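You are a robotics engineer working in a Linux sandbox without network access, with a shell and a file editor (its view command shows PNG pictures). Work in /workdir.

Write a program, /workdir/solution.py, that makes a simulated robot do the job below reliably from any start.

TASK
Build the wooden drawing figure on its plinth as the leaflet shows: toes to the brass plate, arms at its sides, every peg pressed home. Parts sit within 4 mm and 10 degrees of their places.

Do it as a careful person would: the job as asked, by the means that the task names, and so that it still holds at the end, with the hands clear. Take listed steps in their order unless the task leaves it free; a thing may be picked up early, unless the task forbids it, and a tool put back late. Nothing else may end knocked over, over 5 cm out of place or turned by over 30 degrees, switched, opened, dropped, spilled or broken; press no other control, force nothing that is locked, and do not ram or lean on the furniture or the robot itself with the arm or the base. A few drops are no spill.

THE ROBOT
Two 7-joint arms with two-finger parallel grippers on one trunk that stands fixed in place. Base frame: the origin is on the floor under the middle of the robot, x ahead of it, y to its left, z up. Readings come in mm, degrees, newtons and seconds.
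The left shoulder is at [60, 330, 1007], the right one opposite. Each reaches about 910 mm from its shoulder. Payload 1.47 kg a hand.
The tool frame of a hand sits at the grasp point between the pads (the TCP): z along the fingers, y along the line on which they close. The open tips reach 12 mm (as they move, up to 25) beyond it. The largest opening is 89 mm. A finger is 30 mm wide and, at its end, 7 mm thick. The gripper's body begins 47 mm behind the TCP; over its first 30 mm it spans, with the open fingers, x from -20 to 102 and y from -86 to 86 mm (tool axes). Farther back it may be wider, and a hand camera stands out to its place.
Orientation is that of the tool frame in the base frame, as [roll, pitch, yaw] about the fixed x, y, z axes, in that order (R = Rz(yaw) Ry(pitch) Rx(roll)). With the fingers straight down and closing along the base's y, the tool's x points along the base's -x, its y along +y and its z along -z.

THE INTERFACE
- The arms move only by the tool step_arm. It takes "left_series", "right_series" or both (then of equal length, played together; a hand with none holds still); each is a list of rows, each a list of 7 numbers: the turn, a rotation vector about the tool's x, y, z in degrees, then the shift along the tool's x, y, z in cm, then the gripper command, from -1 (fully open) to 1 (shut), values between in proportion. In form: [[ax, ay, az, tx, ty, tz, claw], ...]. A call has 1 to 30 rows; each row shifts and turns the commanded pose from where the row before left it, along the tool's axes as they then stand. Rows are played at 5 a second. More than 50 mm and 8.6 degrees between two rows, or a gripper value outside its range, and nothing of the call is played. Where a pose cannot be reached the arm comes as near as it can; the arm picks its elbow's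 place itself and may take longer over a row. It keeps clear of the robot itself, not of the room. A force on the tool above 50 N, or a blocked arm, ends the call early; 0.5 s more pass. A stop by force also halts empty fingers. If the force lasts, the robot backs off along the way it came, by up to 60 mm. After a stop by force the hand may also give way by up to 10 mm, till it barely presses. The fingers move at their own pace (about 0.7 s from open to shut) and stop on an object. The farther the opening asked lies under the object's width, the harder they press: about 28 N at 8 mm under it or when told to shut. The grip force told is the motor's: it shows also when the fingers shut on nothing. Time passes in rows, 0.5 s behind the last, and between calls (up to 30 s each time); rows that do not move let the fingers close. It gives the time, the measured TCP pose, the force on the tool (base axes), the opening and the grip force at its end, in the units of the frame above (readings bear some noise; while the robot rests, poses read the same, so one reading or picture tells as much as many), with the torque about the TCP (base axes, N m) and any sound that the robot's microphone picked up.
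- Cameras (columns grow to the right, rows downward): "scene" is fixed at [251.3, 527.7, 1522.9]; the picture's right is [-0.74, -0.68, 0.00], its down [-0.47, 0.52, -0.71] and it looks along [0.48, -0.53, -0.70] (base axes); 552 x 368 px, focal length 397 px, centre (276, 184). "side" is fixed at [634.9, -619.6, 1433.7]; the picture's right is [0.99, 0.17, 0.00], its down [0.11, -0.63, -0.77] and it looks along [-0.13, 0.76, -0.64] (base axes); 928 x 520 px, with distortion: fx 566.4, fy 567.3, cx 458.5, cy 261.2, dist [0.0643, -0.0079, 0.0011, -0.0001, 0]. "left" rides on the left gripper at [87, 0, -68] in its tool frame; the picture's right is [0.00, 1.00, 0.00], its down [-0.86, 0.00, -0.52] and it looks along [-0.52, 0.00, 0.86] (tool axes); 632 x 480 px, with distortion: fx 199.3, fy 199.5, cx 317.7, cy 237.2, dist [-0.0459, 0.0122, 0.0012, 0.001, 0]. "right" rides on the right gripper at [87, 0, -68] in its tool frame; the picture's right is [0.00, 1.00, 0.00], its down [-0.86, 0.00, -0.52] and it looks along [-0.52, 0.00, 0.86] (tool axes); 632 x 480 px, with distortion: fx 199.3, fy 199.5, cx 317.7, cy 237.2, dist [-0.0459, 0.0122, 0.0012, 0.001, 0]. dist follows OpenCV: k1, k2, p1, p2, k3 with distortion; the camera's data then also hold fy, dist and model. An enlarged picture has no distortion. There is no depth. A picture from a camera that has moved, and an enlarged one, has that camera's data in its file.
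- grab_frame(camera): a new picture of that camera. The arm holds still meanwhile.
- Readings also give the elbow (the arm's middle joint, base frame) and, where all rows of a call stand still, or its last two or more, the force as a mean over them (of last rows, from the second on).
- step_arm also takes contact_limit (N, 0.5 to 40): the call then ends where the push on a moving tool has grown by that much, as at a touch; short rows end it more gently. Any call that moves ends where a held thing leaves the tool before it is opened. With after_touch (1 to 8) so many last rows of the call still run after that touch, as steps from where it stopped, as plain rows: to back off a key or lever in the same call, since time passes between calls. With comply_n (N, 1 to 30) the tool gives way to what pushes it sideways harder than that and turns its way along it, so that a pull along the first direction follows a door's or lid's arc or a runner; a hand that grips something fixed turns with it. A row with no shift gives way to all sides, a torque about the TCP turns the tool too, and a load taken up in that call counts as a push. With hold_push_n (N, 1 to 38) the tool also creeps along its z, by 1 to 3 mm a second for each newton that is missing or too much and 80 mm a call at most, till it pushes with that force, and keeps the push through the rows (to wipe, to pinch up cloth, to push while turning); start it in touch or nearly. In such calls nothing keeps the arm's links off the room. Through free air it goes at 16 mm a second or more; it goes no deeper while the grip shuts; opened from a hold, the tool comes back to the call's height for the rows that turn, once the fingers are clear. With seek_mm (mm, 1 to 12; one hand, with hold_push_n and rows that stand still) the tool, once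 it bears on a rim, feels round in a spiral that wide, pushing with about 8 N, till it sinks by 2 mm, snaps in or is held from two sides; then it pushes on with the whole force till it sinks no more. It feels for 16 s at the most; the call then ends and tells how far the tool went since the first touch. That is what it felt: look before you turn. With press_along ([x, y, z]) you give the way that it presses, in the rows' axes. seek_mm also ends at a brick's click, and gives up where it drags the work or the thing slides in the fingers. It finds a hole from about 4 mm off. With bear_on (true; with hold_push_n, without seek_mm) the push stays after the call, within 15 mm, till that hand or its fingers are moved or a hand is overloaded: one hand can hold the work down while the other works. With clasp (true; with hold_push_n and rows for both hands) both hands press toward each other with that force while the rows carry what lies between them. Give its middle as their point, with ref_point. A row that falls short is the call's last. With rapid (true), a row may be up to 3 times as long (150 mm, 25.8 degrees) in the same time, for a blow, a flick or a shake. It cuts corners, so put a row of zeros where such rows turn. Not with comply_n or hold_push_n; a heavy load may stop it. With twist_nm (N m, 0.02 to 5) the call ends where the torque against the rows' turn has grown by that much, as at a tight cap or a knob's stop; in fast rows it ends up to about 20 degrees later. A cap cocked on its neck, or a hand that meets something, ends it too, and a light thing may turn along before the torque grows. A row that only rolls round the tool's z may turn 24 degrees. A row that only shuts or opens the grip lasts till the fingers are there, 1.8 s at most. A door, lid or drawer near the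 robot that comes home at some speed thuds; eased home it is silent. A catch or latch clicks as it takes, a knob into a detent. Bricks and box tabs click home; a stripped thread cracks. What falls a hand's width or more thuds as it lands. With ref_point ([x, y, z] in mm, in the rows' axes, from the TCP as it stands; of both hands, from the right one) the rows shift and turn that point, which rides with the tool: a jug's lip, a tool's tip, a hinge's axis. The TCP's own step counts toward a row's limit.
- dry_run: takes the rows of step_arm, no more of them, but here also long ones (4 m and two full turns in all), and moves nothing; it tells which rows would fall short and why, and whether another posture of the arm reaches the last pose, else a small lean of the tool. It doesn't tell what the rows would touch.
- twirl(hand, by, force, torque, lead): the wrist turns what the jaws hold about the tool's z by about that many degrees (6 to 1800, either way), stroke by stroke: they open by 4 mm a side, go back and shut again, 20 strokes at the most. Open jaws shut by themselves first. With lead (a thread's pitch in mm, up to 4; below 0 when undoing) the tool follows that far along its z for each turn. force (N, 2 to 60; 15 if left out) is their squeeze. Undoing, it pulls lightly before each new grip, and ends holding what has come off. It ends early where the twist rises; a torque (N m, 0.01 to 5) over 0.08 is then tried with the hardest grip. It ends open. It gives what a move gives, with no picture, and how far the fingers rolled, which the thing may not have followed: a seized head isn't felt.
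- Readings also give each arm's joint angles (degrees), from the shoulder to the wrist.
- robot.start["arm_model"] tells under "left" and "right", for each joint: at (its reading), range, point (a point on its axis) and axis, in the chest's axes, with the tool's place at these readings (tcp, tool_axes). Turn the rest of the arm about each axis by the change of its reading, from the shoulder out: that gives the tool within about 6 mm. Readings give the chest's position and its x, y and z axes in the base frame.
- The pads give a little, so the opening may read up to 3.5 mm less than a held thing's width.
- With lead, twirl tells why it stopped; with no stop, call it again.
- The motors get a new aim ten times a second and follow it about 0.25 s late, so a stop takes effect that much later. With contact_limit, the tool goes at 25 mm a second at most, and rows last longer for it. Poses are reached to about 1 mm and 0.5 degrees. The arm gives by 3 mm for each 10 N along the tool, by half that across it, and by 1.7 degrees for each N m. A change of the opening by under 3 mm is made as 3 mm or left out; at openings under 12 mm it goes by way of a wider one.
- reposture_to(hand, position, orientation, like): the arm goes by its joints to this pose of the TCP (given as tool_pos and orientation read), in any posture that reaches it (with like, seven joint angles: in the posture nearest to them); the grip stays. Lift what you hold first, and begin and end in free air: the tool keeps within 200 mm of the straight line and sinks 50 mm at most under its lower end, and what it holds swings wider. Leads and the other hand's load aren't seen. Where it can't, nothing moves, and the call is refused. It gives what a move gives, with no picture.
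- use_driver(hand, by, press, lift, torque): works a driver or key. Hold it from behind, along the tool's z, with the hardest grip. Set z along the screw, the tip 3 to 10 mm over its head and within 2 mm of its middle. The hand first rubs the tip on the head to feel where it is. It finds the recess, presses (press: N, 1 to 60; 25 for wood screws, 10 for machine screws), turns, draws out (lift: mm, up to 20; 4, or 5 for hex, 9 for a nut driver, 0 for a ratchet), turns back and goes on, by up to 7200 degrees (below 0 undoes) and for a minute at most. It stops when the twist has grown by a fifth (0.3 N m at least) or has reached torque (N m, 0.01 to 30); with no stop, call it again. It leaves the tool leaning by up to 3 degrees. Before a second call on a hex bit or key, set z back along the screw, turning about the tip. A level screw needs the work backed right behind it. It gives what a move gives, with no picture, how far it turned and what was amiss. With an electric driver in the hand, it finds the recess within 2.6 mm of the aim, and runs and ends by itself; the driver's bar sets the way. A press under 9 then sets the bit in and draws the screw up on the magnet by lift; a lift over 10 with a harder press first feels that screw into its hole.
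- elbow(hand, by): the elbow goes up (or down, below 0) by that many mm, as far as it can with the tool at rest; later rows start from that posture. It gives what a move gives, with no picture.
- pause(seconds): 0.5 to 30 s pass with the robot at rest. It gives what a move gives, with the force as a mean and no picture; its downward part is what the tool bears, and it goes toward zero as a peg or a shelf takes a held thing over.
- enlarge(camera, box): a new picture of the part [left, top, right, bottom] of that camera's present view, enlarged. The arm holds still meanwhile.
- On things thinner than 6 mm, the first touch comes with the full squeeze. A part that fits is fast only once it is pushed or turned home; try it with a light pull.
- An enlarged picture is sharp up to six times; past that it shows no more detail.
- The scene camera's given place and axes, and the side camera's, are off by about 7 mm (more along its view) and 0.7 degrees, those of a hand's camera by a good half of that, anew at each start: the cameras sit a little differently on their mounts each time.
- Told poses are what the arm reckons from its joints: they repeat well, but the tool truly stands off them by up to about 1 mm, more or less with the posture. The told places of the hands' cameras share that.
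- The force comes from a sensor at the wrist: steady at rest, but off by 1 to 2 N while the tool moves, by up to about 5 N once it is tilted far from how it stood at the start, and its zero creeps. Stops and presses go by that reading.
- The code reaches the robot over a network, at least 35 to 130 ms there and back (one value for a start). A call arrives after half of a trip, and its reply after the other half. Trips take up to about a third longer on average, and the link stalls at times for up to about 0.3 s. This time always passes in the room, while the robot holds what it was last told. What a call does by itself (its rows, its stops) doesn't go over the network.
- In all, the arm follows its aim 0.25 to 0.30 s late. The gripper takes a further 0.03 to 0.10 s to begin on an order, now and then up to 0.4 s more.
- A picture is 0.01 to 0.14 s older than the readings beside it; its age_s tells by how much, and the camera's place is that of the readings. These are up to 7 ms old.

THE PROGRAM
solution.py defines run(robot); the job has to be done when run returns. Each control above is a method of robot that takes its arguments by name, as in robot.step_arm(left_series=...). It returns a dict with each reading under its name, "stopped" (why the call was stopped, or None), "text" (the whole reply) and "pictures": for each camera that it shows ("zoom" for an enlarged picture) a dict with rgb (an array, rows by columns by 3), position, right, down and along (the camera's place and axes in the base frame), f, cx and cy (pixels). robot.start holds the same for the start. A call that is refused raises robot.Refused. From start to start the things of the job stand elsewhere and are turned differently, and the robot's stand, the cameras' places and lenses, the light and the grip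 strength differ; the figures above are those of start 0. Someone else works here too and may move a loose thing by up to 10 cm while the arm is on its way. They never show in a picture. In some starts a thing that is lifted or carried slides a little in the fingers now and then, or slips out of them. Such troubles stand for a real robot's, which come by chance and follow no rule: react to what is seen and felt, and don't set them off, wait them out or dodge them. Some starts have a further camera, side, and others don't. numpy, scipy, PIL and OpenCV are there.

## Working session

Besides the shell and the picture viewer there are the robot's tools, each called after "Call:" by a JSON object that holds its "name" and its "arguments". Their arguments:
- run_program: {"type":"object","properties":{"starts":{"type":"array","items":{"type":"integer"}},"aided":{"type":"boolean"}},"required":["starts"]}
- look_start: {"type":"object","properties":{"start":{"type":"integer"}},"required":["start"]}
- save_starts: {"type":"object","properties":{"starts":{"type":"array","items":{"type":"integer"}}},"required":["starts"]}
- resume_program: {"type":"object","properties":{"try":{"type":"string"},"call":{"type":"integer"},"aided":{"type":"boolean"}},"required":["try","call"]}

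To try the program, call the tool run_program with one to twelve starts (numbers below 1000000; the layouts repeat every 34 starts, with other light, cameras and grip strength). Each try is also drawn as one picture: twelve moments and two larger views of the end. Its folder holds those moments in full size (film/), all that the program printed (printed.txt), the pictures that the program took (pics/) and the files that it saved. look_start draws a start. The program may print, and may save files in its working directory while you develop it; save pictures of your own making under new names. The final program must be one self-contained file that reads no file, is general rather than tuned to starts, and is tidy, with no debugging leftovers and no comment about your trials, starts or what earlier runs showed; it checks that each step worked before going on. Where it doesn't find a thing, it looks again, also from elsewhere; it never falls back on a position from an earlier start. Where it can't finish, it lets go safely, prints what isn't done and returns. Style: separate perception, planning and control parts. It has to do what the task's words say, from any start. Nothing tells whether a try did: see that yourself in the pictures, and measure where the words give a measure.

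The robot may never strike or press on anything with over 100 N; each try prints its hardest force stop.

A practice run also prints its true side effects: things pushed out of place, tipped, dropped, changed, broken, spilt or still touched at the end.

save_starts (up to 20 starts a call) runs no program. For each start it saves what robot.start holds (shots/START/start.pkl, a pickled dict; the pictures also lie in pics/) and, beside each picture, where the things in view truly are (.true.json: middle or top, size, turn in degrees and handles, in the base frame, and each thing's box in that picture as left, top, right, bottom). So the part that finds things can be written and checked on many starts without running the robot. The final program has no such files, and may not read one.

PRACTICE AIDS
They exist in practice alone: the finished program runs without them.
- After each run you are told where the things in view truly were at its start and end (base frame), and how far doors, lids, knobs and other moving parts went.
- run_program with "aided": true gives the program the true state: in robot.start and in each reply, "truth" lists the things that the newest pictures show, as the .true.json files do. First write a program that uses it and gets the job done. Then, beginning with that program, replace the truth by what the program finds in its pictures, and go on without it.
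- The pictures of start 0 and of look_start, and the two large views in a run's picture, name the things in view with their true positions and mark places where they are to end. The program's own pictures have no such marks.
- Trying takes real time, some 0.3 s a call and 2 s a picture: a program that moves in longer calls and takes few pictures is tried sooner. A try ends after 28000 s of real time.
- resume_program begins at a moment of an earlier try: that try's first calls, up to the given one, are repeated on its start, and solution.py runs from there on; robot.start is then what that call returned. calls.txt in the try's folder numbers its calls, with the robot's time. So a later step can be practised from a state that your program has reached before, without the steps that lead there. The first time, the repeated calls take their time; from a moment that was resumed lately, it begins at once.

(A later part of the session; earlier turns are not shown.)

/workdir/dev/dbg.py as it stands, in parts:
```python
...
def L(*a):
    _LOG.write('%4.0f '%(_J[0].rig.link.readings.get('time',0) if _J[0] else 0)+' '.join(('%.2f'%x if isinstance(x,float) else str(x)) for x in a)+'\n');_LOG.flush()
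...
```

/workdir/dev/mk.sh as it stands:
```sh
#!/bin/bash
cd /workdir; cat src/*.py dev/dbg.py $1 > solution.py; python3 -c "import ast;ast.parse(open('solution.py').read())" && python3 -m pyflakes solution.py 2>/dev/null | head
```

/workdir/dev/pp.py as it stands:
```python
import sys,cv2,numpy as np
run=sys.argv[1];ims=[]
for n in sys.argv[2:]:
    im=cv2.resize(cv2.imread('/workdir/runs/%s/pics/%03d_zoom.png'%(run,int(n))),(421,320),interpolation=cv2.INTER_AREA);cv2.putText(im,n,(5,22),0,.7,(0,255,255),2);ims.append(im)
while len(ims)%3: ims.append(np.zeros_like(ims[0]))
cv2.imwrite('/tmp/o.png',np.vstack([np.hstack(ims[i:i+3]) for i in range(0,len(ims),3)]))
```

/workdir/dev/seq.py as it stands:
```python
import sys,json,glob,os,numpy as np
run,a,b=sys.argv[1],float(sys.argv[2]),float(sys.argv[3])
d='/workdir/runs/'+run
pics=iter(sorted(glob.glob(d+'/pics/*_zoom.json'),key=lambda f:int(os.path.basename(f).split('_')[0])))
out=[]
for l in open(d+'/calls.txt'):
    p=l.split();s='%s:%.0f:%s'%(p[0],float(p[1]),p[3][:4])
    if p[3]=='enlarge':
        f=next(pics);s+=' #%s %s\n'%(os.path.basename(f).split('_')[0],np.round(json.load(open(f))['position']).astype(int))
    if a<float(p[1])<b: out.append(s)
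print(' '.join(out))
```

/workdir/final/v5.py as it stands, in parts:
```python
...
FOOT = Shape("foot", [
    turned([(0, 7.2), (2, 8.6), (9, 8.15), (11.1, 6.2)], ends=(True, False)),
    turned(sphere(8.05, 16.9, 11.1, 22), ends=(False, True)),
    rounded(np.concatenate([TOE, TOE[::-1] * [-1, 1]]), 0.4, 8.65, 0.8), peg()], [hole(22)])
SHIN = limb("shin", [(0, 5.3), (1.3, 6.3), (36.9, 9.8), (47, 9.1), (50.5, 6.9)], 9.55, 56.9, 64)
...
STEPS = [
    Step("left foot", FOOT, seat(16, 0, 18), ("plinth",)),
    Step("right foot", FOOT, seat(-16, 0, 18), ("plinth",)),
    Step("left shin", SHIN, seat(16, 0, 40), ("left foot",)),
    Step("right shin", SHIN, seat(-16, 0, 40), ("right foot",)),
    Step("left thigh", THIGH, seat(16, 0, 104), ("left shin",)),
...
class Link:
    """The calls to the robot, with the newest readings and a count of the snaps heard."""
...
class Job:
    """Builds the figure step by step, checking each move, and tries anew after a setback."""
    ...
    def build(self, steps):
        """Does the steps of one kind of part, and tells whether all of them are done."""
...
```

```bash
cd /workdir; cat src/46_scene.py; sed -n 1,187p src/42_fit.py
```

```text
NUDGES = 4 * np.array([0 * X, X, -X, Y, -Y])  # shifts from which a fit is begun anew


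def tie_of(thing):
    """What is known of a thing's pose from the way in which it stands."""
    if thing.shape in BASES or thing.shape is LEAFLET:
        return Tie(thing, seat(*thing.pose[:2, 3], TABLE, heading(thing.pose)), (30, 30, 0.2, 0.05, 0.05, 20))
    if thing.base is None:
        return Tie(thing, thing.pose.copy(), (3, 3, 3, 6, 6, 6))
    play = 0.4 + 0.003 * thing.seat[2, 3] if thing.shape.pegs else 3
    swing = 10 if thing.shape.swings or thing.shape.symmetry and thing.base.shape is not PLINTH else 0.5
    return Tie(thing, thing.seat, (play, play, 0.6, 1.2, 1.2, swing), thing.base)


def settle(things, views, others=(), reaches=(3, 2, 1.5, 1, 0.8, 0.8), **freedoms):
    return Adjustment(things, views, others, [tie_of(thing) for thing in things], **freedoms).run(reaches)


def recheck(part, views, others):
    """Refits a loose part close to where it was seen before, and gives its agreement."""
    tilt, covers, trials = 3 if part.base is None else 1, [thing for thing in others if thing is not part], []
    for shift in NUDGES:
        trial = Thing(part.shape, shifted(part.pose, shift))
        tie = Tie(trial, trial.pose, (2.5, 2.5, 0.6, tilt, tilt, 6), axes=part.pose[:3, :3].T)
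        Adjustment([trial], views, covers, [tie]).run((4, 3, 2, 1.5, 1, 0.8))
        trials.append((agreement(trial, views, covers, 0.6), trial.pose))
        if trials[0][0] > 0.65:
            break
    score, part.pose = max(trials, key=lambda trial: trial[0] + 0.05 * (trial is trials[0]))
    return score


def fit_held(part, tool, views, others, landmarks=()):
    """Refits a part in the fingers, where it may have slid, and gives its agreement in the view that shows it worst.

    That is None where all the views show too little of it. The first view sets the frame.
    One view alone hardly tells how far off the part is, so that stays as expected."""
    sight, corrections = unit(part.middle - place(tool, EYE)), [view.correction for view in views]
    axes = np.stack([np.cross(tool[:3, 1], sight), tool[:3, 1], sight], 1)

    def fit(frame, slide, reaches):
        for view, correction in zip(views, corrections):
            view.correction = correction
        trial = Thing(part.shape, frame)
        play = slide * np.array([1, 0.3, 1 if len(views) > 1 else 0.15, 1, 2, 1])
        tie = Tie(trial, frame.copy(), play, axes=frame[:3, :3].T @ axes)
        Adjustment([trial], views, others, [tie], views[1:], landmarks).run(reaches, 100)
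        score = np.mean([agreement(trial, [view], others, 0.8) for view in views])
        return score, trial.pose, [view.correction for view in views]

    found = [fit(part.pose, 2, (4, 3, 2, 1.5, 1, 0.8))]
    if found[0][0] < 0.65 and any(len(trace) > 20 for trace in traces([part], views, others)):
        pinch = tool @ pose(None, 16 * Z)
        shifts = [0 * Z, -6 * Z] + [6 * Z, 6 * sight, -6 * sight] * (len(views) > 1)
        for angle, shift in [(angle, 0 * Z) for angle in (-14, 14, -28, 28)] + [(0, shift) for shift in shifts]:
            moved = shifted(pinch @ pose(turn(Y, angle)) @ inverse(pinch) @ part.pose, shift)
            found.append(fit(moved, 5, (6, 5, 4, 3, 2, 1.5, 1, 0.8, 0.8)))
    best = max(found, key=lambda trial: trial[0] + 0.07 * (trial is found[0]))
    if part.shape is ARM and len(views) > 1:
        found = [best] + [fit(rolled(best[1], angle), 2, (4, 3, 2, 1.5, 1, 0.8)) for angle in (-10, 10, -20, 20)]
        best = max(found, key=lambda trial: trial[0] + 0.02 * (trial is found[0]))
    _, part.pose, corrections = best
    for view, correction in zip(views, corrections):
        view.correction = correction
    return min((trace.matches(0.8).mean() for trace in traces([part], views, others) if len(trace) > 20), default=None)


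def fit_figure(scene, views, carried=()):
    """Refits the figure, and parts that are carried over it, to close views. The first view sets the frame."""
    plinth, parts = scene.plinth, list(scene.figure.values())[1:]
    ties = [Tie(plinth, plinth.pose.copy(), (1.5, 1.5, 0.4, 0.05, 0.05, 1))] + [tie_of(part) for part in parts]
    ties += [Tie(part, part.pose.copy(), (1, 1, 1, 1.5, 1.5, 1.5)) for part in carried]
    Adjustment([plinth, *parts, *carried], views, scene.things(), ties, views[1:]).run((4, 3, 2.5, 2, 1.5, 1.2, 1, 0.8, 0.8))


def fit_seated(part, views, others, landmarks):
    """Refits a part of the figure, which may have swung round on its peg, and gives its agreement."""
    covers, trials = [thing for thing in others if thing is not part], []
    for swing in (0, -14, 14, -28, 28) if part.shape.swings else (0,):
        spin, copies = seat(0, 0, 0, swing), [copy.copy(view) for view in views]
        trial = Thing(part.shape, part.pose @ spin, part.base, part.seat @ spin)
        settle([trial], copies, covers, loose_views=copies, landmarks=landmarks)
        trials.append((agreement(trial, copies, covers, 0.6), trial.pose))
    score, part.pose = max(trials, key=lambda trial: trial[0] + 0.04 * (trial is trials[0]))
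    return score


def fit_mount(tie, view):
    """Fits a camera's mount to a view of the hand's own fingers."""
    trials = []
    for shift in itertools.product(np.linspace(-5, 5, 5), repeat=2):
        tie.thing.pose, view.mount.correction = tie.expected, pose(None, (*shift, 0))
        Adjustment([], [], fingers=[(tie, view)]).run((1.5, 1.5, 1.5, 1, 0.8))
        trials.append((agreement(tie.thing, [view], [], 0.3), tie.thing.pose, view.mount.correction))
    _, tie.thing.pose, view.mount.correction = max(trials, key=lambda trial: trial[0])


def align(view, landmarks, others):
    """Fits a view to things whose places are known."""
    Adjustment([], [view], others, loose_views=[view], landmarks=landmarks).run((5, 4, 3, 2.5, 2, 1.5))


def overlap(a, b):
    """How deeply two things reach into each other; negative for a gap."""
    if np.linalg.norm(a.middle - b.middle) > a.shape.radius + b.shape.radius + 20:
        return -np.inf
    points = place(inverse(b.pose) @ a.pose, np.vstack([a.shape.skin[::3], a.shape.middle]))
    return max(hull.depth(points).max() for hull in b.shape.hulls)


class Scene:
    """All that is known to be on the table."""

    def __init__(self, plinth, boards, leaflet):
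        self.plinth, self.boards, self.leaflet = plinth, boards, leaflet
        self.figure = {"plinth": plinth}  # the places of the figure that are filled
        self.loose = []
        self.held = []  # the kinds of the parts that are in the hands

    def things(self, without=()):
        everything = [*self.figure.values(), *self.boards, *self.loose, self.leaflet]
        return [thing for thing in everything if thing is not None and thing not in without]

    def front(self):
        """The x from which on there is surely table: where the boards begin."""
        return float(np.mean([board.middle[0] for board in self.boards])) - 85

    def target(self, step):
        """Where the part of a step belongs: upright, facing as the plinth does, over the holes of its bearers."""
        bearers = [self.figure[name] for name in step.bearers]
        frames = [bearer.pose if bearer is self.plinth else bearer.pose @ inverse(bearer.seat) for bearer in bearers]
        return pose((self.plinth.pose @ step.seat)[:3, :3], np.mean([place(frame, step.seat[:3, 3]) for frame in frames], 0))

    def expected(self, step):
        """The part of a step as it should stand."""
        return Thing(step.shape, self.target(step), self.plinth, step.seat)

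    def askew(self, step, part):
        """The angle by which a part in the place of a step has to be turned about its peg."""
        angles = [heading(self.target(step) @ inverse(frame)) for frame in likenesses(step.shape, part.pose, part.pose)]
        return min(angles, key=abs) if step.shape.swings else 0.0

    def missing(self):
        """The kinds of the parts that are neither built in nor seen, the largest first."""
        shapes = [step.shape for step in STEPS]
        for shape in [thing.shape for thing in self.things()] + self.held:
            if shape in shapes:
                shapes.remove(shape)
        return sorted(shapes, key=lambda shape: -shape.radius)

    def packing(self):
        """The seats in which the parts come: the kind of part, its board and its pose there."""
        return [(shape, board, where) for shape, base, where in PACKING for board in self.boards if board.shape is base]

    def suspects(self):
        """The missing parts as they would stand on the boards, where they may have been overlooked."""
        return [Thing(shape, board.pose @ where) for shape, board, where in self.packing() if shape in self.missing()]


class Survey:
    """Reads a scene from pictures of the whole table."""

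    ROUGH = (14, 10, 8, 6, 4, 3, 2, 2, 1.5)
    GREY, BROWN, PAPER = (-0.25, -0.49, -0.1), (-0.5, -0.02, -0.18), (0.2, -0.33, -0.09)  # tones, against the table's
    ON_BOARD, LIKELY, FOUND, SURE = 0.3, 0.33, 0.42, 0.66  # agreements

    def __init__(self, views):
        self.views, self.ground = views, Ground(views)
        self.tones = self.ground.tones(TABLE + BOARD_TOP)

    @staticmethod
    def _like(tones, tone):
        return np.float32(np.exp(-0.5 * np.sum(((tones - tone) / (0.25, 0.15, 0.07)) ** 2, axis=-1)))

    def _best(self, shape, frames, others=(), reaches=ROUGH):
        """The best fitting of several guesses, with its agreement."""
        things = [Thing(shape, frame) for frame in frames]
        for thing in things:
            settle([thing], self.views, others, reaches)
        return max(((agreement(thing, self.views, others, 1.0), thing) for thing in things), key=lambda pair: pair[0])

    def _polished(self, shape, frame, others=()):
        """The best fit around a pose, which may have caught a wrong one of several parallel edges."""
        return self._best(shape, [frame @ pose(None, nudge) for nudge in NUDGES], others, (3, 2.5, 2, 1.5, 1, 1))

    def fixtures(self, fingers):
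        """The plinth, the boards and the leaflet. With views of the fingers, the cameras' mounts are refined too."""
        grey, brown = self._like(self.tones, self.GREY), self._like(self.tones, self.BROWN)
        slabs = [Thing(LEG_BOARD, frame) for frame in self.ground.rectangles(grey, 85, 85, range(0, 90, 3), 2)]
        settle(slabs, self.views, reaches=self.ROUGH, fingers=fingers)
        quarters = [[slab.pose @ seat(0, 0, 0, angle) for angle in range(0, 360, 90)] for slab in slabs]
        racks = np.array([[self._rack_agreement(frame) for frame in frames] for frames in quarters])
        which, quarter = np.unravel_index(np.argmax(racks), racks.shape)
        scores, boards = zip(self._polished(LEG_BOARD, max(quarters[1 - which], key=self._filling)),
                             self._polished(TRUNK_BOARD, quarters[which][quarter]))
        guesses = map(self._toward_plate, self.ground.rectangles(brown, 60, 50, range(0, 180, 4), 2))
        _, plinth = self._best(PLINTH, guesses, boards)
        score, plinth = self._polished(PLINTH, plinth.pose, boards)
        if min(*scores, score) < 0.35 or racks.max() < 0.25:
            return None
        scene = Scene(plinth, boards, self._best(LEAFLET, [self._paper_frame()], boards)[1])
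        self.refine(scene, fingers)
        return scene

    def refine(self, scene, fingers):
        """Fits all that is known, and the views, to each other."""
        settle(scene.things([scene.leaflet]), self.views, loose_views=self.views, fingers=fingers)

    def _paper_frame(self):
        """The pose of the leaflet in which paper shows just within the borders of its face, and none just beyond them."""
        foot, top = LEAFLET.pieces[0].rings[:, 0]
        sides = [(foot + share * (top - foot)) * (sign, 1, 1) for share in np.linspace(0.05, 0.6, 6) for sign in (1, -1)]
        borders = np.array(sides + [foot * (share, 1, 1) for share in np.linspace(-0.9, 0.9, 12)])
        inward = 8 * np.array([-np.sign(point[0]) * X for point in sides] + [unit(top - foot)] * 12)
        probes = np.concatenate([borders + inward, borders - inward * (1, 1, 0)])
        places = np.moveaxis(np.mgrid[700:980:6, -400:401:8, TABLE:TABLE + 1], 0, -1).reshape(-1, 3)
        papers = [cv2.GaussianBlur(self._like(view.colours - tone, self.PAPER), (0, 0), 2)
                  for view, tone in zip(self.views, self.ground.table_tones)]
        options = []
        for angle in range(-111, -68, 3):
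            points, scores = places[:, None] + probes @ turn(Z, angle).T, 0
            for view, paper in zip(self.views, papers):
                within, beyond = np.split(sample(paper, view.project(points)), 2, axis=1)
                scores += ((within - beyond) * view.shows(points[:, len(borders):])).sum(1)
            options.append((scores.max(), seat(*places[np.argmax(scores)], angle)))
        return max(options, key=lambda option: option[0])[1]

    def _rack_agreement(self, frame):
        """How well the rack of a trunk board shows near a pose."""
        rack, arms = Thing(ARM_RACK, frame), [Thing(shape, frame @ where) for shape, _, where in PACKING if shape is ARM]
        Adjustment([rack], self.views, arms, [Tie(rack, frame, (3, 3, 0.3, 0.1, 0.1, 1.5))]).run((4, 3, 2, 1.5), 80)
        return agreement(rack, self.views, arms, 0.8)

    def _filling(self, frame):
        """How well the holes of a leg board and the parts that should stand in them show."""
        parts = [Thing(shape, frame @ where) for shape, base, where in PACKING if base is LEG_BOARD]
        return (agreement(Thing(LEG_BOARD, frame), self.views, [], 1.2)
                + 0.1 * sum(agreement(part, self.views, [], 1.5) for part in parts))

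    def _toward_plate(self, frame):
        """Of the plinth's two ways round, that with the light brass plate at its front."""
        def brassiness(candidate):
            plate = place(candidate, [(x, y, 0) for x in range(-18, 19, 3) for y in (-45, -42, -39)])
            tones = sample(self.tones, (plate[None, :, 1::-1] - Ground.CORNER[::-1]) / Ground.CELL)[0]
            return np.mean(tones @ [1, 0.5, 1])

        return max((frame, frame @ pose(turn(Z, 180))), key=brassiness)

    def seated(self, shape, base, where, known):
        """The part in a seat, if the pictures show it there."""
        views = best_views(place(base.pose @ where, shape.middle), self.views, [], 6)
        least = self.ON_BOARD if where[2, 3] == BOARD_TOP else self.FOUND  # a plain board has few edges to mistake
        for swing in (0, -25, 25, -50, 50) if shape.swings else (0,):
            part = Thing(shape, base.pose @ where @ seat(0, 0, 0, swing), base, where @ seat(0, 0, 0, swing))
            settle([part], views, known, (3, 2, 1.5, 1.5, 1, 1))
            distance, angle = apart(part.pose, base.pose @ part.seat)
            score = agreement(part, views, known, 0.8)
            if score > least and distance < 6 and lean(part.pose) < 6:
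                part.seat = inverse(base.pose) @ seat(*place(base.pose, where[:3, 3]), heading(part.pose))
                return part
        return None

    def known_parts(self, scene, before, pressed):
        """Enters the parts that stand in the figure or on the boards, and those that still lie where they did before.

        Gives the parts that lay about before and do not show there now."""
        for step in STEPS:
            if step.name in pressed:
                scene.figure[step.name] = Thing(step.shape, scene.plinth.pose @ step.seat, scene.plinth, step.seat)
            elif before is not None and pressed.issuperset(step.bearers):
                part = self.seated(step.shape, scene.plinth, step.seat, scene.things())
                scene.figure.update({step.name: part} if part else {})
        lying = [part for part in before.loose if part.base is None] if before else []
        scene.loose += [part for part in lying
                        if recheck(Thing(part.shape, part.pose), self.views, scene.things()) > self.FOUND]
        for shape, board, where in scene.packing():
            if shape in scene.missing():
                scene.loose += filter(None, [self.seated(shape, board, where, scene.things())])
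        return [part for part in lying if part not in scene.loose]

    def cues(self, known):
        return self.ground.lightness(known), self.ground.edginess(known)

    def places(self, shape, cues, known, depth):
        """Where a shape may lie: so many patches that are light, and half as many that are rich in edges."""
        light, edgy = ([blob for blob in self.ground.blobs(layers, factor * shape.girth, border) if not covered(blob, known)]
                       for layers, factor, border in zip(cues, (1, 1.7), (10, 40)))
        return light[:depth] + [blob for blob in edgy[:depth // 2]
                                if all(np.linalg.norm((blob - taken)[:2]) > 8 for taken in light[:depth])]

    def strays(self, scene, depth):
        """Guesses at the parts that lie about, the best first."""
        known, wanted, guesses = scene.things(), scene.missing(), []
        cues = self.cues(known)
        for shape in dict.fromkeys(wanted):
            for blob in self.places(shape, cues, known, depth):
                score, part = match_near(shape, blob, self.views, known) if shape in wanted else (0, None)
                if score > self.LIKELY and all(overlap(part, thing) < 4 for thing in known):
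                    guesses.append((score, part))
                    if score > self.SURE:
                        known.append(part)
                        wanted.remove(shape)
        distinct = []
        for _, part in sorted(guesses, key=lambda guess: -guess[0]):
            if all(overlap(part, taken) < 4 for taken in distinct):
                distinct.append(part)
        return distinct


def covered(point, things):
    return any(hull.depth(place(inverse(thing.pose), point)) > 0 for thing in things for hull in thing.shape.hulls)


def outline(shape, eye, count, in_view=None):
    """Samples of the edges of a shape that show from an eye in its own frame: points, directions and their spacing."""
    rays = unit(eye - shape.points)
    a, b = np.sum(shape.face_a * rays, axis=1), np.sum(shape.face_b * rays, axis=1)
    rim = a * b < 0
    chosen = np.nonzero(rim | shape.creased & (np.minimum(a, b) > 0.2))[0]
    if in_view is not None:
        chosen = chosen[in_view(shape.points[chosen])]
    if len(chosen) < 6:
        return np.zeros((0, 3)), np.zeros((0, 3)), 1.0
    weights = shape.lengths[chosen] * np.linalg.norm(np.cross(shape.tangents[chosen], rays[chosen]), axis=1)
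    total = np.cumsum(weights * np.where(rim[chosen] | shape.marked[chosen], 1, 0.6))
    count = int(min(count, total[-1] / 0.8 + 1))
    chosen = chosen[np.searchsorted(total, (np.arange(count) + 0.5) * total[-1] / count)]
    for n, hull in enumerate(shape.hulls):
        entry, leave = hull.span(shape.points[chosen], rays[chosen], 0.15)
        chosen = chosen[(shape.owners[chosen] == n) | (entry >= leave) | (leave < 0.6)]
    round_rim = unit(np.cross(shape.face_a[chosen] + shape.face_b[chosen], rays[chosen]))
    return shape.points[chosen], np.where(shape.creased[chosen, None], shape.tangents[chosen], round_rim), total[-1] / count


class Trace:
    """The edges of one thing that one view should show."""

    def __init__(self, thing, view, others, count=150):
        self.thing, self.view = thing, view
        points, tangents, self.spacing = outline(thing.shape, place(inverse(thing.pose), view.eye), count,
                                                 lambda points: view.shows(place(thing.pose, points)))
        world = place(thing.pose, points)
        keep = ~hidden(world, view.eye, [cover for cover in others if cover is not thing], 0.3)
        if thing.shape.name != "fingers":
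            keep[keep] = ~hidden(world[keep], view.eye, view.grippers, 1.0)
        self.points, self.tangents = points[keep], tangents[keep]

    def __len__(self):
        return len(self.points)

    def search(self, reach):
        """For each sample: its normal in the picture, and the offset and clearness of the best edge within reach (px)."""
        view, frame = self.view, self.thing.pose
        pixels = view.project(place(frame, self.points))
        along = unit(view.project(place(frame, self.points + 0.1 * self.tangents)) - pixels)
        normals = along[:, ::-1] * [1, -1]
        step = max(0.5, reach / 24)
        offsets = np.arange(-int(reach / step) - 1, int(reach / step) + 2) * step
        line = pixels[:, None] + offsets[:, None] * normals[:, None]
        tensor = sum(sample(view.tensor, line + side * along[:, None]) for side in (-1.2, 0, 1.2)) / 3
        strength = edge_strength(tensor, normals[:, :1], normals[:, 1:])
        before, middle, after = strength[:, :-2], strength[:, 1:-1], strength[:, 2:]
        clearness = np.where((middle >= before) & (middle > after), middle ** 2 / (middle ** 2 + (2 * view.grain) ** 2), 0)
        best = np.argmax(clearness * middle ** 0.3 * np.exp(-(offsets[1:-1] / reach) ** 2), axis=1)
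        before, middle, after, clearness = (v[np.arange(len(best)), best] for v in (before, middle, after, clearness))
        fraction = np.clip(0.5 * (before - after) / np.minimum(before - 2 * middle + after, -1e-9), -0.5, 0.5)
        return normals, offsets[best + 1] + step * fraction, clearness

    def equations(self, reach):
        """How the offsets change with the thing's and with the camera's pose; the offsets; their weights."""
        view, scale = self.view, self.view.scale(self.thing.middle)
        reach = max(reach * scale, 1.5)
        normals, offsets, clearness = self.search(reach)
        world = place(self.thing.pose, self.points)
        local = place(inverse(view.frame), world)
        slope = np.c_[normals, -np.sum(normals * local[:, :2], axis=1) / local[:, 2]] * view.f / local[:, 2:]
        pull = slope @ view.frame[:3, :3].T
        share = min(1, self.spacing / 3, 30 / len(self))  # neighbouring samples have much the same errors
        weights = share * clearness / (1 + (3 * offsets / reach) ** 2) / (0.4 ** 2 + (0.25 * scale) ** 2)
        return (np.c_[pull, np.cross(world - self.thing.middle, pull)], -np.c_[slope, np.cross(local, slope)],
                offsets, weights)

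    def matches(self, tolerance):
        """For each sample, from 0 to 1, how well the picture bears it out."""
        tolerance = np.hypot(tolerance * self.view.scale(self.thing.middle), 0.7)
        _, offsets, clearness = self.search(1.6 * tolerance)
        return clearness * np.exp(-0.5 * (offsets / tolerance) ** 4)


def traces(things, views, others, count=150):
    found = [Trace(thing, view, others, count) for thing in things for view in views
             if view.shows(thing.middle, -thing.shape.radius * view.scale(thing.middle))]
    return [trace for trace in found if len(trace) > 5]


def agreement(thing, views, others, tolerance=0.5):
    """The share of a thing's edges that the pictures bear out; things that hardly show get little."""
    found = [trace.matches(tolerance) for trace in traces([thing], views, others)]
    return float(sum(matches.sum() for matches in found) / (sum(map(len, found)) + 8))


@dataclass
class Tie:
    """What is known of a thing's pose beforehand: a pose on a parent (or in the room), and its play along own axes."""
    thing: Thing
    expected: np.ndarray
    play: tuple  # three lengths and three angles
    parent: Thing = None
    axes: np.ndarray = field(default_factory=lambda: np.eye(3))  # those of the play, in the expected frame

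    def equations(self):
        expected = self.expected if self.parent is None else self.parent.pose @ self.expected
        at = self.thing.pose[:3, 3]
        error = np.r_[expected[:3, 3] - at, to_rotvec(expected[:3, :3] @ self.thing.pose[:3, :3].T)]
        weigh = np.kron(np.eye(2), (expected[:3, :3] @ self.axes).T) / np.r_[self.play[:3], np.radians(self.play[3:])][:, None]
        blocks = [(self.thing, 1)] + ([] if self.parent is None else [(self.parent, -1)])
        return [(thing, sign * weigh @ carried(at - thing.middle)) for thing, sign in blocks], weigh @ error


@dataclass
class Rest:
    """A loose thing lies with some point on the table, on a board or on the plinth."""
    thing: Thing
    bases: list

    def equations(self):
        corners = place(self.thing.pose, self.thing.shape.corners)
        supports = [(corners, TABLE)]
        for base in self.bases:
            slab, local = base.shape.hulls[0], place(inverse(base.pose), corners)
            top = slab.corners[:, 2].max()
            supports.append((corners[slab.depth(local * (1, 1, 0) + top / 2 * Z) > 1.5], TABLE + top))
        lowest, level = min(((over[np.argmin(over[:, 2])], level) for over, level in supports if len(over)),
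                            key=lambda support: abs(support[0][2] - support[1]))
        return [(self.thing, carried(lowest - self.thing.middle)[2:3] / 0.3)], np.array([level - lowest[2]]) / 0.3


def carried(lever):
    """How a shift and a turn of a body move a frame at the end of a lever."""
    result = np.eye(6)
    result[:3, 3:] = np.cross(lever, np.eye(3))
    return result


class Adjustment:
    """Moves things, and within their play the cameras, till the models' edges lie on the pictures' edges."""

    ARM_PLAY = np.r_[[1.0] * 3, np.radians([0.12] * 3)]
    MOUNT_PLAY = np.r_[[3.0] * 3, np.radians([0.35] * 3)]

    def __init__(self, things, views, others=(), ties=(), loose_views=(), landmarks=(), fingers=()):
        """Landmarks are matched but stay put. With fingers, each with its own view, the cameras' mounts are fitted too."""
        self.shown, self.views, self.fingers = [*things, *landmarks], list(views), list(fingers)
        self.covers = self.shown + [thing for thing in others if thing not in self.shown]
        self.things = [*things, *(tie.thing for tie, _ in fingers)]
        self.ties = [*ties, *(tie for tie, _ in fingers)]
        self.cameras = [(view, self.ARM_PLAY) for view in loose_views] + [(view.mount, self.MOUNT_PLAY) for _, view in fingers]
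        unknowns = self.things + [camera for camera, _ in self.cameras]
        self.columns = {unknown: slice(6 * n, 6 * n + 6) for n, unknown in enumerate(unknowns)}
        self.size = 6 * len(unknowns)

    def run(self, reaches=(3, 2, 1.5, 1, 0.8, 0.8), count=150):
        for n, reach in enumerate(reaches):
            if n % 3 == 0:
                found = traces(self.shown, self.views, self.covers, count)
                fingers = [Trace(tie.thing, view, [], 300) for tie, view in self.fingers]
            self._step([(trace, reach) for trace in found] + [(trace, min(reach, 1.5)) for trace in fingers])
        return self

    def _step(self, found):
        self.matrix, self.vector = np.zeros((self.size, self.size)), np.zeros(self.size)
        for trace, reach in found:
            by_thing, by_camera, offsets, weights = trace.equations(reach)
            root = np.sqrt(weights)[:, None]
            self._add([(trace.thing, by_thing * root), (trace.view, by_camera * root),
                       (trace.view.mount, by_camera * root)], offsets * root[:, 0])
        for tie in self.ties:
            self._add(*tie.equations())
        for camera, play in self.cameras:
            offset = np.r_[camera.correction[:3, 3], to_rotvec(camera.correction[:3, :3])]
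            self._add([(camera, np.diag(1 / play))], -offset / play)
        for thing in self.things:
            self._add([(thing, np.diag([1, 1, 1] + [thing.shape.radius] * 3) / 4)], np.zeros(6))
        change = np.linalg.solve(self.matrix, self.vector)
        for thing in self.things:
            shift, spin = np.split(change[self.columns[thing]], 2)
            rotation = from_rotvec(spin) @ thing.pose[:3, :3]
            thing.pose = pose(rotation, thing.middle + shift - rotation @ thing.shape.middle)
        for camera, _ in self.cameras:
            shift, spin = np.split(change[self.columns[camera]], 2)
            camera.correction = camera.correction @ pose(from_rotvec(spin), shift)

    def _add(self, blocks, errors):
        blocks = [(self.columns[unknown], block) for unknown, block in blocks if unknown in self.columns]
        for rows, a in blocks:
            self.vector[rows] += a.T @ errors
            for columns, b in blocks:
                self.matrix[rows, columns] += a.T @ b
```

```bash
cd /workdir; python3 dev/seq.py 059_start3033 100 620
```

```text
71:105:repo 72:106:repo 73:108:repo 74:109:repo 75:110:repo 76:112:repo 77:113:repo 78:114:repo 79:115:repo 80:116:repo 81:117:step 82:117:enla #098 [670 329 893]
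 83:119:repo 84:120:repo 85:121:repo 86:122:repo 87:123:repo 88:125:repo 89:126:repo 90:127:step 91:127:enla #109 [442 329 863]
 92:129:repo 93:130:repo 94:132:repo 95:133:repo 96:134:repo 97:135:repo 98:136:repo 99:138:repo 100:140:repo 101:141:repo 102:143:repo 103:144:step 104:144:enla #124 [645 124 861]
 105:145:repo 106:147:repo 107:148:repo 108:149:step 109:149:enla #130 [417  41 861]
 110:151:repo 111:152:repo 112:155:repo 113:156:repo 114:157:repo 115:158:step 116:158:enla #138 [616 309 876]
 117:160:repo 118:161:repo 119:162:repo 120:164:repo 121:165:repo 122:167:repo 123:168:repo 124:169:repo 125:170:step 126:170:enla #149 [388 226 875]
 127:174:step 128:175:repo 129:177:repo 130:178:step 131:178:enla #155 [459 224 872]
 132:179:step 133:182:step 134:183:step 135:185:step 136:186:step 137:186:enla #161 [459 223 865]
 138:189:repo 139:190:repo 140:192:repo 141:193:repo 142:195:step 143:195:enla #168 [510  21 856]
 144:196:repo 145:197:repo 146:198:repo 147:200:repo 148:201:repo 149:202:repo 150:203:step 151:203:enla #177 [ 674 -337  850]
 152:204:repo 153:205:repo 154:206:repo 155:208:repo 156:209:repo 157:210:repo 158:212:repo 159:213:repo 160:214:repo 161:215:repo 162:216:step 163:216:enla #190 [392 211 832]
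 164:218:step 165:219:step 166:221:step 167:222:step 168:223:step 169:224:step 170:225:step 171:226:step 172:227:step 173:228:step 174:229:step 175:230:step 176:231:step 177:232:step 178:233:step 179:234:step 180:235:step 181:236:step 182:237:step 183:238:step 184:239:step 185:240:step 186:242:step 187:242:step 188:244:step 189:245:step 190:246:step 191:247:step 192:247:enla #222 [510  24 835]
 193:247:enla #223 [392 211 832]
 194:248:step 195:249:step 196:249:enla #226 [511  24 875]
 197:250:enla #227 [392 211 832]
 198:252:step 199:254:repo 200:256:repo 201:258:repo 202:259:repo 203:261:repo 204:262:repo 205:263:repo 206:264:step 207:264:enla #238 [682  72 898]
 208:265:step 209:266:step 210:268:step 211:269:step 212:270:step 213:271:step 214:272:step 215:273:step 216:275:step 217:276:step 218:280:step 219:281:repo 220:282:repo 221:283:repo 222:285:repo 223:286:repo 224:288:repo 225:289:repo 226:290:repo 227:292:repo 228:293:repo 229:294:repo 230:295:step 231:295:enla #264 [544  33 874]
 232:296:step 233:300:step 234:301:step 235:303:step 236:304:step 237:306:repo 238:308:repo 239:309:repo 240:310:repo 241:311:repo 242:314:step 243:315:step 244:316:step 245:317:repo 246:319:repo 247:320:repo 248:322:repo 249:323:step 250:323:enla #285 [660 408 861]
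 251:325:repo 252:326:repo 253:327:repo 254:328:repo 255:329:repo 256:330:step 257:330:enla #292 [431 324 861]
 258:333:step 259:335:repo 260:336:repo 261:338:repo 262:339:step 263:339:enla #298 [553 307 883]
 264:340:step 265:343:step 266:344:step 267:346:step 268:347:step 269:347:enla #305 [555 306 868]
 270:350:step 271:351:repo 272:352:repo 273:354:repo 274:355:repo 275:356:repo 276:357:repo 277:359:repo 278:360:repo 279:361:repo 280:362:repo 281:363:repo 282:365:repo 283:366:step 284:366:enla #321 [ 375 -108  913]
 285:366:enla #322 [584  63 977]
 286:368:step 287:368:enla #324 [381 -79 884]
 288:368:enla #325 [584  63 977]
 289:371:step 290:372:step 291:373:step 292:375:step 293:375:enla #330 [390 -65 871]
 294:376:repo 295:378:repo 296:379:repo 297:380:repo 298:382:repo 299:383:repo 300:384:repo 301:385:repo 302:386:repo 303:388:repo 304:389:repo 305:391:step 306:391:enla #344 [700  70 886]
 307:393:repo 308:394:repo 309:396:repo 310:397:repo 311:398:repo 312:399:repo 313:400:repo 314:401:repo 315:402:repo 316:404:repo 317:404:step 318:404:enla #357 [485 104 878]
 319:406:repo 320:407:repo 321:408:repo 322:410:repo 323:411:repo 324:412:repo 325:414:repo 326:415:repo 327:416:repo 328:417:repo 329:418:repo 330:419:step 331:419:enla #371 [ 391 -123  830]
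 332:423:step 333:423:enla #373 [697  81 886]
 334:423:enla #374 [ 391 -123  830]
 335:424:repo 336:426:repo 337:427:repo 338:428:repo 339:429:repo 340:430:repo 341:432:repo 342:433:repo 343:434:repo 344:435:repo 345:437:repo 346:439:repo 347:440:repo 348:441:step 349:442:enla #390 [501 247 814]
 350:445:step 351:446:step 352:448:step 353:449:step 354:450:step 355:451:step 356:452:step 357:453:step 358:454:step 359:455:step 360:456:step 361:457:step 362:459:step 363:460:step 364:461:step 365:461:enla #406 [501 247 814]
 366:461:enla #407 [697  82 897]
 367:471:step 368:473:repo 369:474:repo 370:476:repo 371:477:repo 372:479:repo 373:481:repo 374:482:repo 375:483:repo 376:484:repo 377:485:repo 378:487:repo 379:488:repo 380:489:repo 381:490:repo 382:491:repo 383:492:repo 384:493:step 385:493:enla #427 [624 254 961]
 386:494:step 387:497:step 388:500:step 389:501:step 390:502:step 391:504:step 392:504:enla #435 [625 253 955]
 393:505:repo 394:507:repo 395:508:repo 396:510:step 397:511:enla #440 [666   0 942]
 398:512:repo 399:514:repo 400:516:repo 401:517:repo 402:518:repo 403:519:repo 404:520:repo 405:521:step 406:521:enla #449 [422  96 885]
 407:522:repo 408:524:repo 409:526:repo 410:527:repo 411:528:repo 412:529:repo 413:531:repo 414:532:repo 415:533:repo 416:535:repo 417:536:step 418:536:enla #462 [ 467 -217  853]
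 419:538:step 420:539:step 421:541:step 422:542:step 423:543:step 424:544:step 425:545:step 426:547:step 427:548:step 428:549:step 429:549:enla #473 [667   1 984]
 430:549:enla #474 [ 467 -217  853]
 431:556:step 432:558:repo 433:559:repo 434:561:repo 435:562:repo 436:563:step 437:563:enla #482 [546 264 916]
 438:564:step 439:567:step 440:569:step 441:571:step 442:572:step 443:573:step 444:574:enla #489 [544 264 884]
 445:575:repo 446:578:step 447:580:step 448:580:enla #493 [552 148 898]
 449:580:enla #494 [ 467 -217  853]
 450:581:repo 451:582:repo 452:583:repo 453:585:repo 454:587:repo 455:588:repo 456:589:repo 457:590:repo 458:591:repo 459:593:repo 460:594:repo 461:594:step 462:595:enla #508 [409  60 886]
 463:597:step 464:598:step 465:600:step 466:601:step 467:602:step 468:603:step 469:604:step 470:605:step 471:606:step 472:608:step 473:609:step 474:610:step 475:610:enla #521 [550 149 938]
 476:610:enla #522 [409  60 886]
 477:617:step 478:619:repo
```

```bash
cd /workdir; python3 dev/pp.py 059_start3033 168 177 190 222 226 227 344 357 371 373 374 390 406 407 440 449 462 474
```

```text
(no output)
```

View /tmp/o.png

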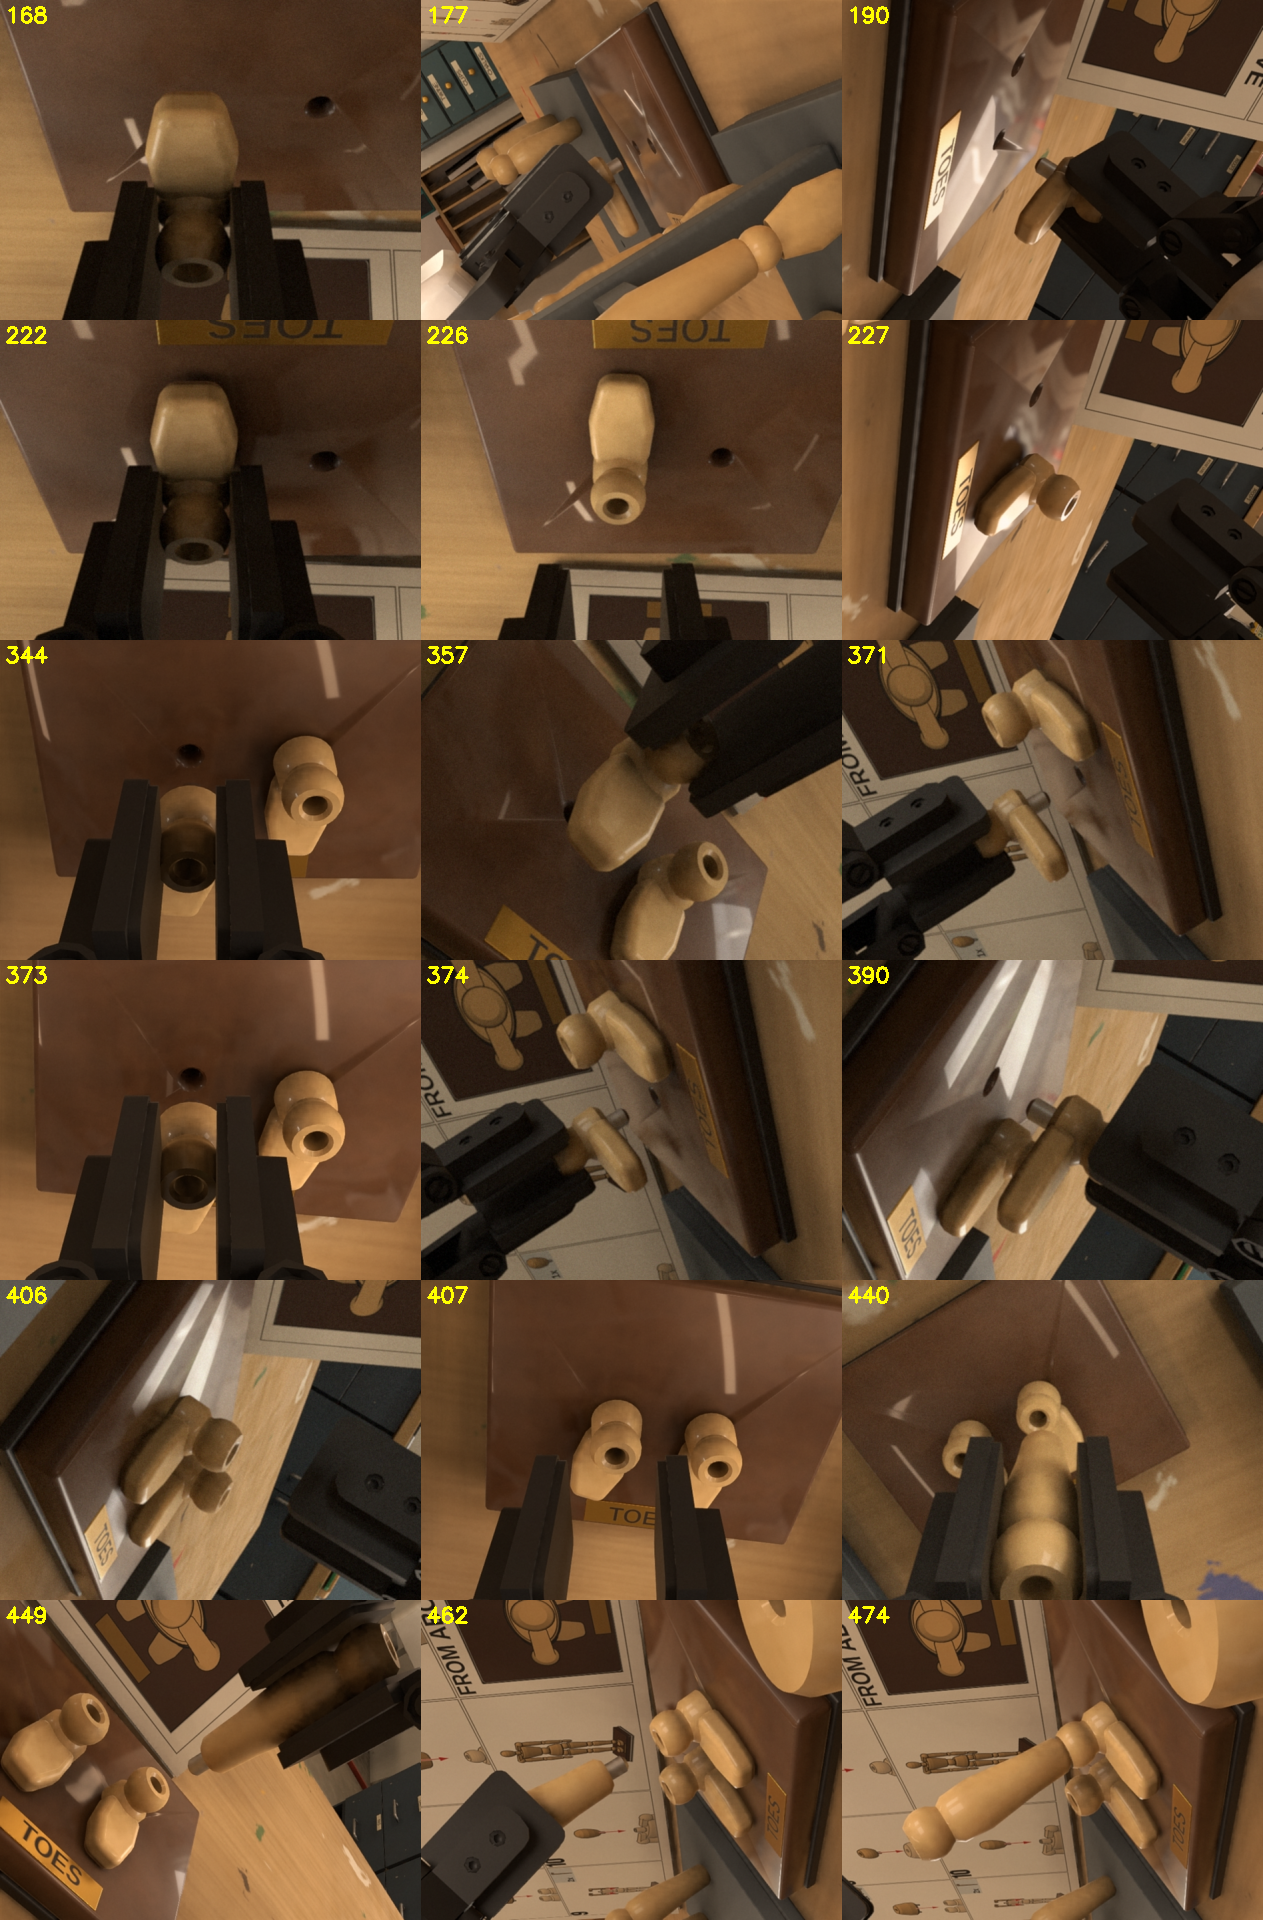

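```bash
cd /workdir; cat > /tmp/feet.py <<'E'
_run=Job.run
def _only(J):
    for shape in (FOOT,SHIN):
        J.build([s for s in STEPS if s.shape is shape])
Job.run=_only
_c2=Link.call;_last=[None]
def _call2(s,name,**k):
    r=_c2(s,name,**k)
    t=r.get('truth')
    if t:
        x=[(a.get('name'),np.round(a.get('middle',a.get('top',0))),a.get('turn')) for a in t if 'foot' in str(a.get('name'))] if isinstance(t,list) else t
        if str(x)!=_last[0]: L('   truth',x);_last[0]=str(x)
    return r
Link.call=_call2
E
cat dev/truth.py | head -30; ls shots | head -3; dev/mk.sh /tmp/feet.py
```

```text
import json,glob,pickle,sys
def truth(s):
    best={}
    lists=[json.load(open(f))['things'] for f in sorted(glob.glob(f'/workdir/shots/{s}/pics/*.true.json'))]
    out=[]
    for l in lists:
        for t in l:
            k=(t['name'],tuple(t['centre']))
            if k not in best: best[k]=t
    return list(best.values())
if __name__=='__main__':
  for s in sys.argv[1:]:
    st=pickle.load(open(f'/workdir/shots/{s}/start.pkl','rb'))
    print('---',s,list(st['pictures']), st['chest position'], st['left_tool_pos'],st['right_tool_pos'], st['pictures']['scene']['position'], st['pictures']['left']['f'], st['pictures']['left']['rgb'].shape,st['pictures']['scene']['rgb'].shape)
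    for t in sorted(truth(s),key=lambda t:t['name']):
        print('  %-20s'%t['name'],t['centre'],t['size'],t['yaw'],t['tilt'],t['foot_top_z'])
0
1
10
```

Call:
{"name": "run_program", "arguments": {"starts": [3033], "aided": true}}

```text
start 3033: the program ran to its end; ended at 533 s after 411 calls; force stops 0; side effects: none; picture: runs/060_start3033/film.png
truly, at the start (base frame, mm): figure plinth middle [610.0, 45.0, 749.0], turned -86.0 degrees; wooden pelvis middle [539.0, -112.0, 770.0], turned -82.0 degrees; wooden arm middle [606.0, -113.0, 840.0], turned 98.0 degrees; wooden arm middle [614.0, -172.0, 840.0], turned -82.0 degrees; wooden foot middle [488.0, 309.0, 764.0], turned -18.0 degrees; wooden shin middle [565.0, 270.0, 785.0], turned -90.0 degrees; wooden thigh middle [620.0, 270.0, 786.0], turned -90.0 degrees; wooden foot middle [516.0, 124.0, 749.0], turned -139.0 degrees; wooden shin middle [620.0, 190.0, 785.0], turned -90.0 degrees; wooden thigh middle [573.0, 328.0, 752.0], turned -63.0 degrees; waist ball middle [480.0, -105.0, 763.0], turned -82.0 degrees; wooden chest piece middle [550.0, -196.0, 784.0], turned -82.0 degrees; wooden neck middle [487.0, -159.0, 760.0], turned -82.0 degrees; wooden head middle [494.0, -214.0, 771.0], turned -82.0 degrees; trunk board middle [544.0, -152.0, 821.0], turned -82.0 degrees; leg board middle [565.0, 230.0, 748.0], turned -90.0 degrees
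truly, at the end (base frame, mm): figure plinth middle [610.0, 45.0, 749.0], turned -86.0 degrees; wooden pelvis middle [539.0, -112.0, 770.0], turned -82.0 degrees; wooden arm middle [606.0, -113.0, 840.0], turned 98.0 degrees; wooden arm middle [614.0, -172.0, 840.0], turned -82.0 degrees; wooden foot middle [600.0, 28.0, 765.0], turned -86.0 degrees; wooden shin middle [611.0, 29.0, 808.0], turned -116.0 degrees; wooden thigh middle [620.0, 270.0, 786.0], turned -90.0 degrees; wooden foot middle [598.0, 60.0, 765.0], turned -87.0 degrees; wooden shin middle [609.0, 61.0, 808.0], turned -102.0 degrees; wooden thigh middle [573.0, 328.0, 752.0], turned -64.0 degrees; waist ball middle [480.0, -105.0, 763.0], turned -82.0 degrees; wooden chest piece middle [550.0, -196.0, 784.0], turned -82.0 degrees; wooden neck middle [487.0, -159.0, 760.0], turned -82.0 degrees; wooden head middle [494.0, -214.0, 771.0], turned -82.0 degrees; trunk board middle [544.0, -152.0, 821.0], turned -82.0 degrees; leg board middle [565.0, 230.0, 748.0], turned -90.0 degrees
```

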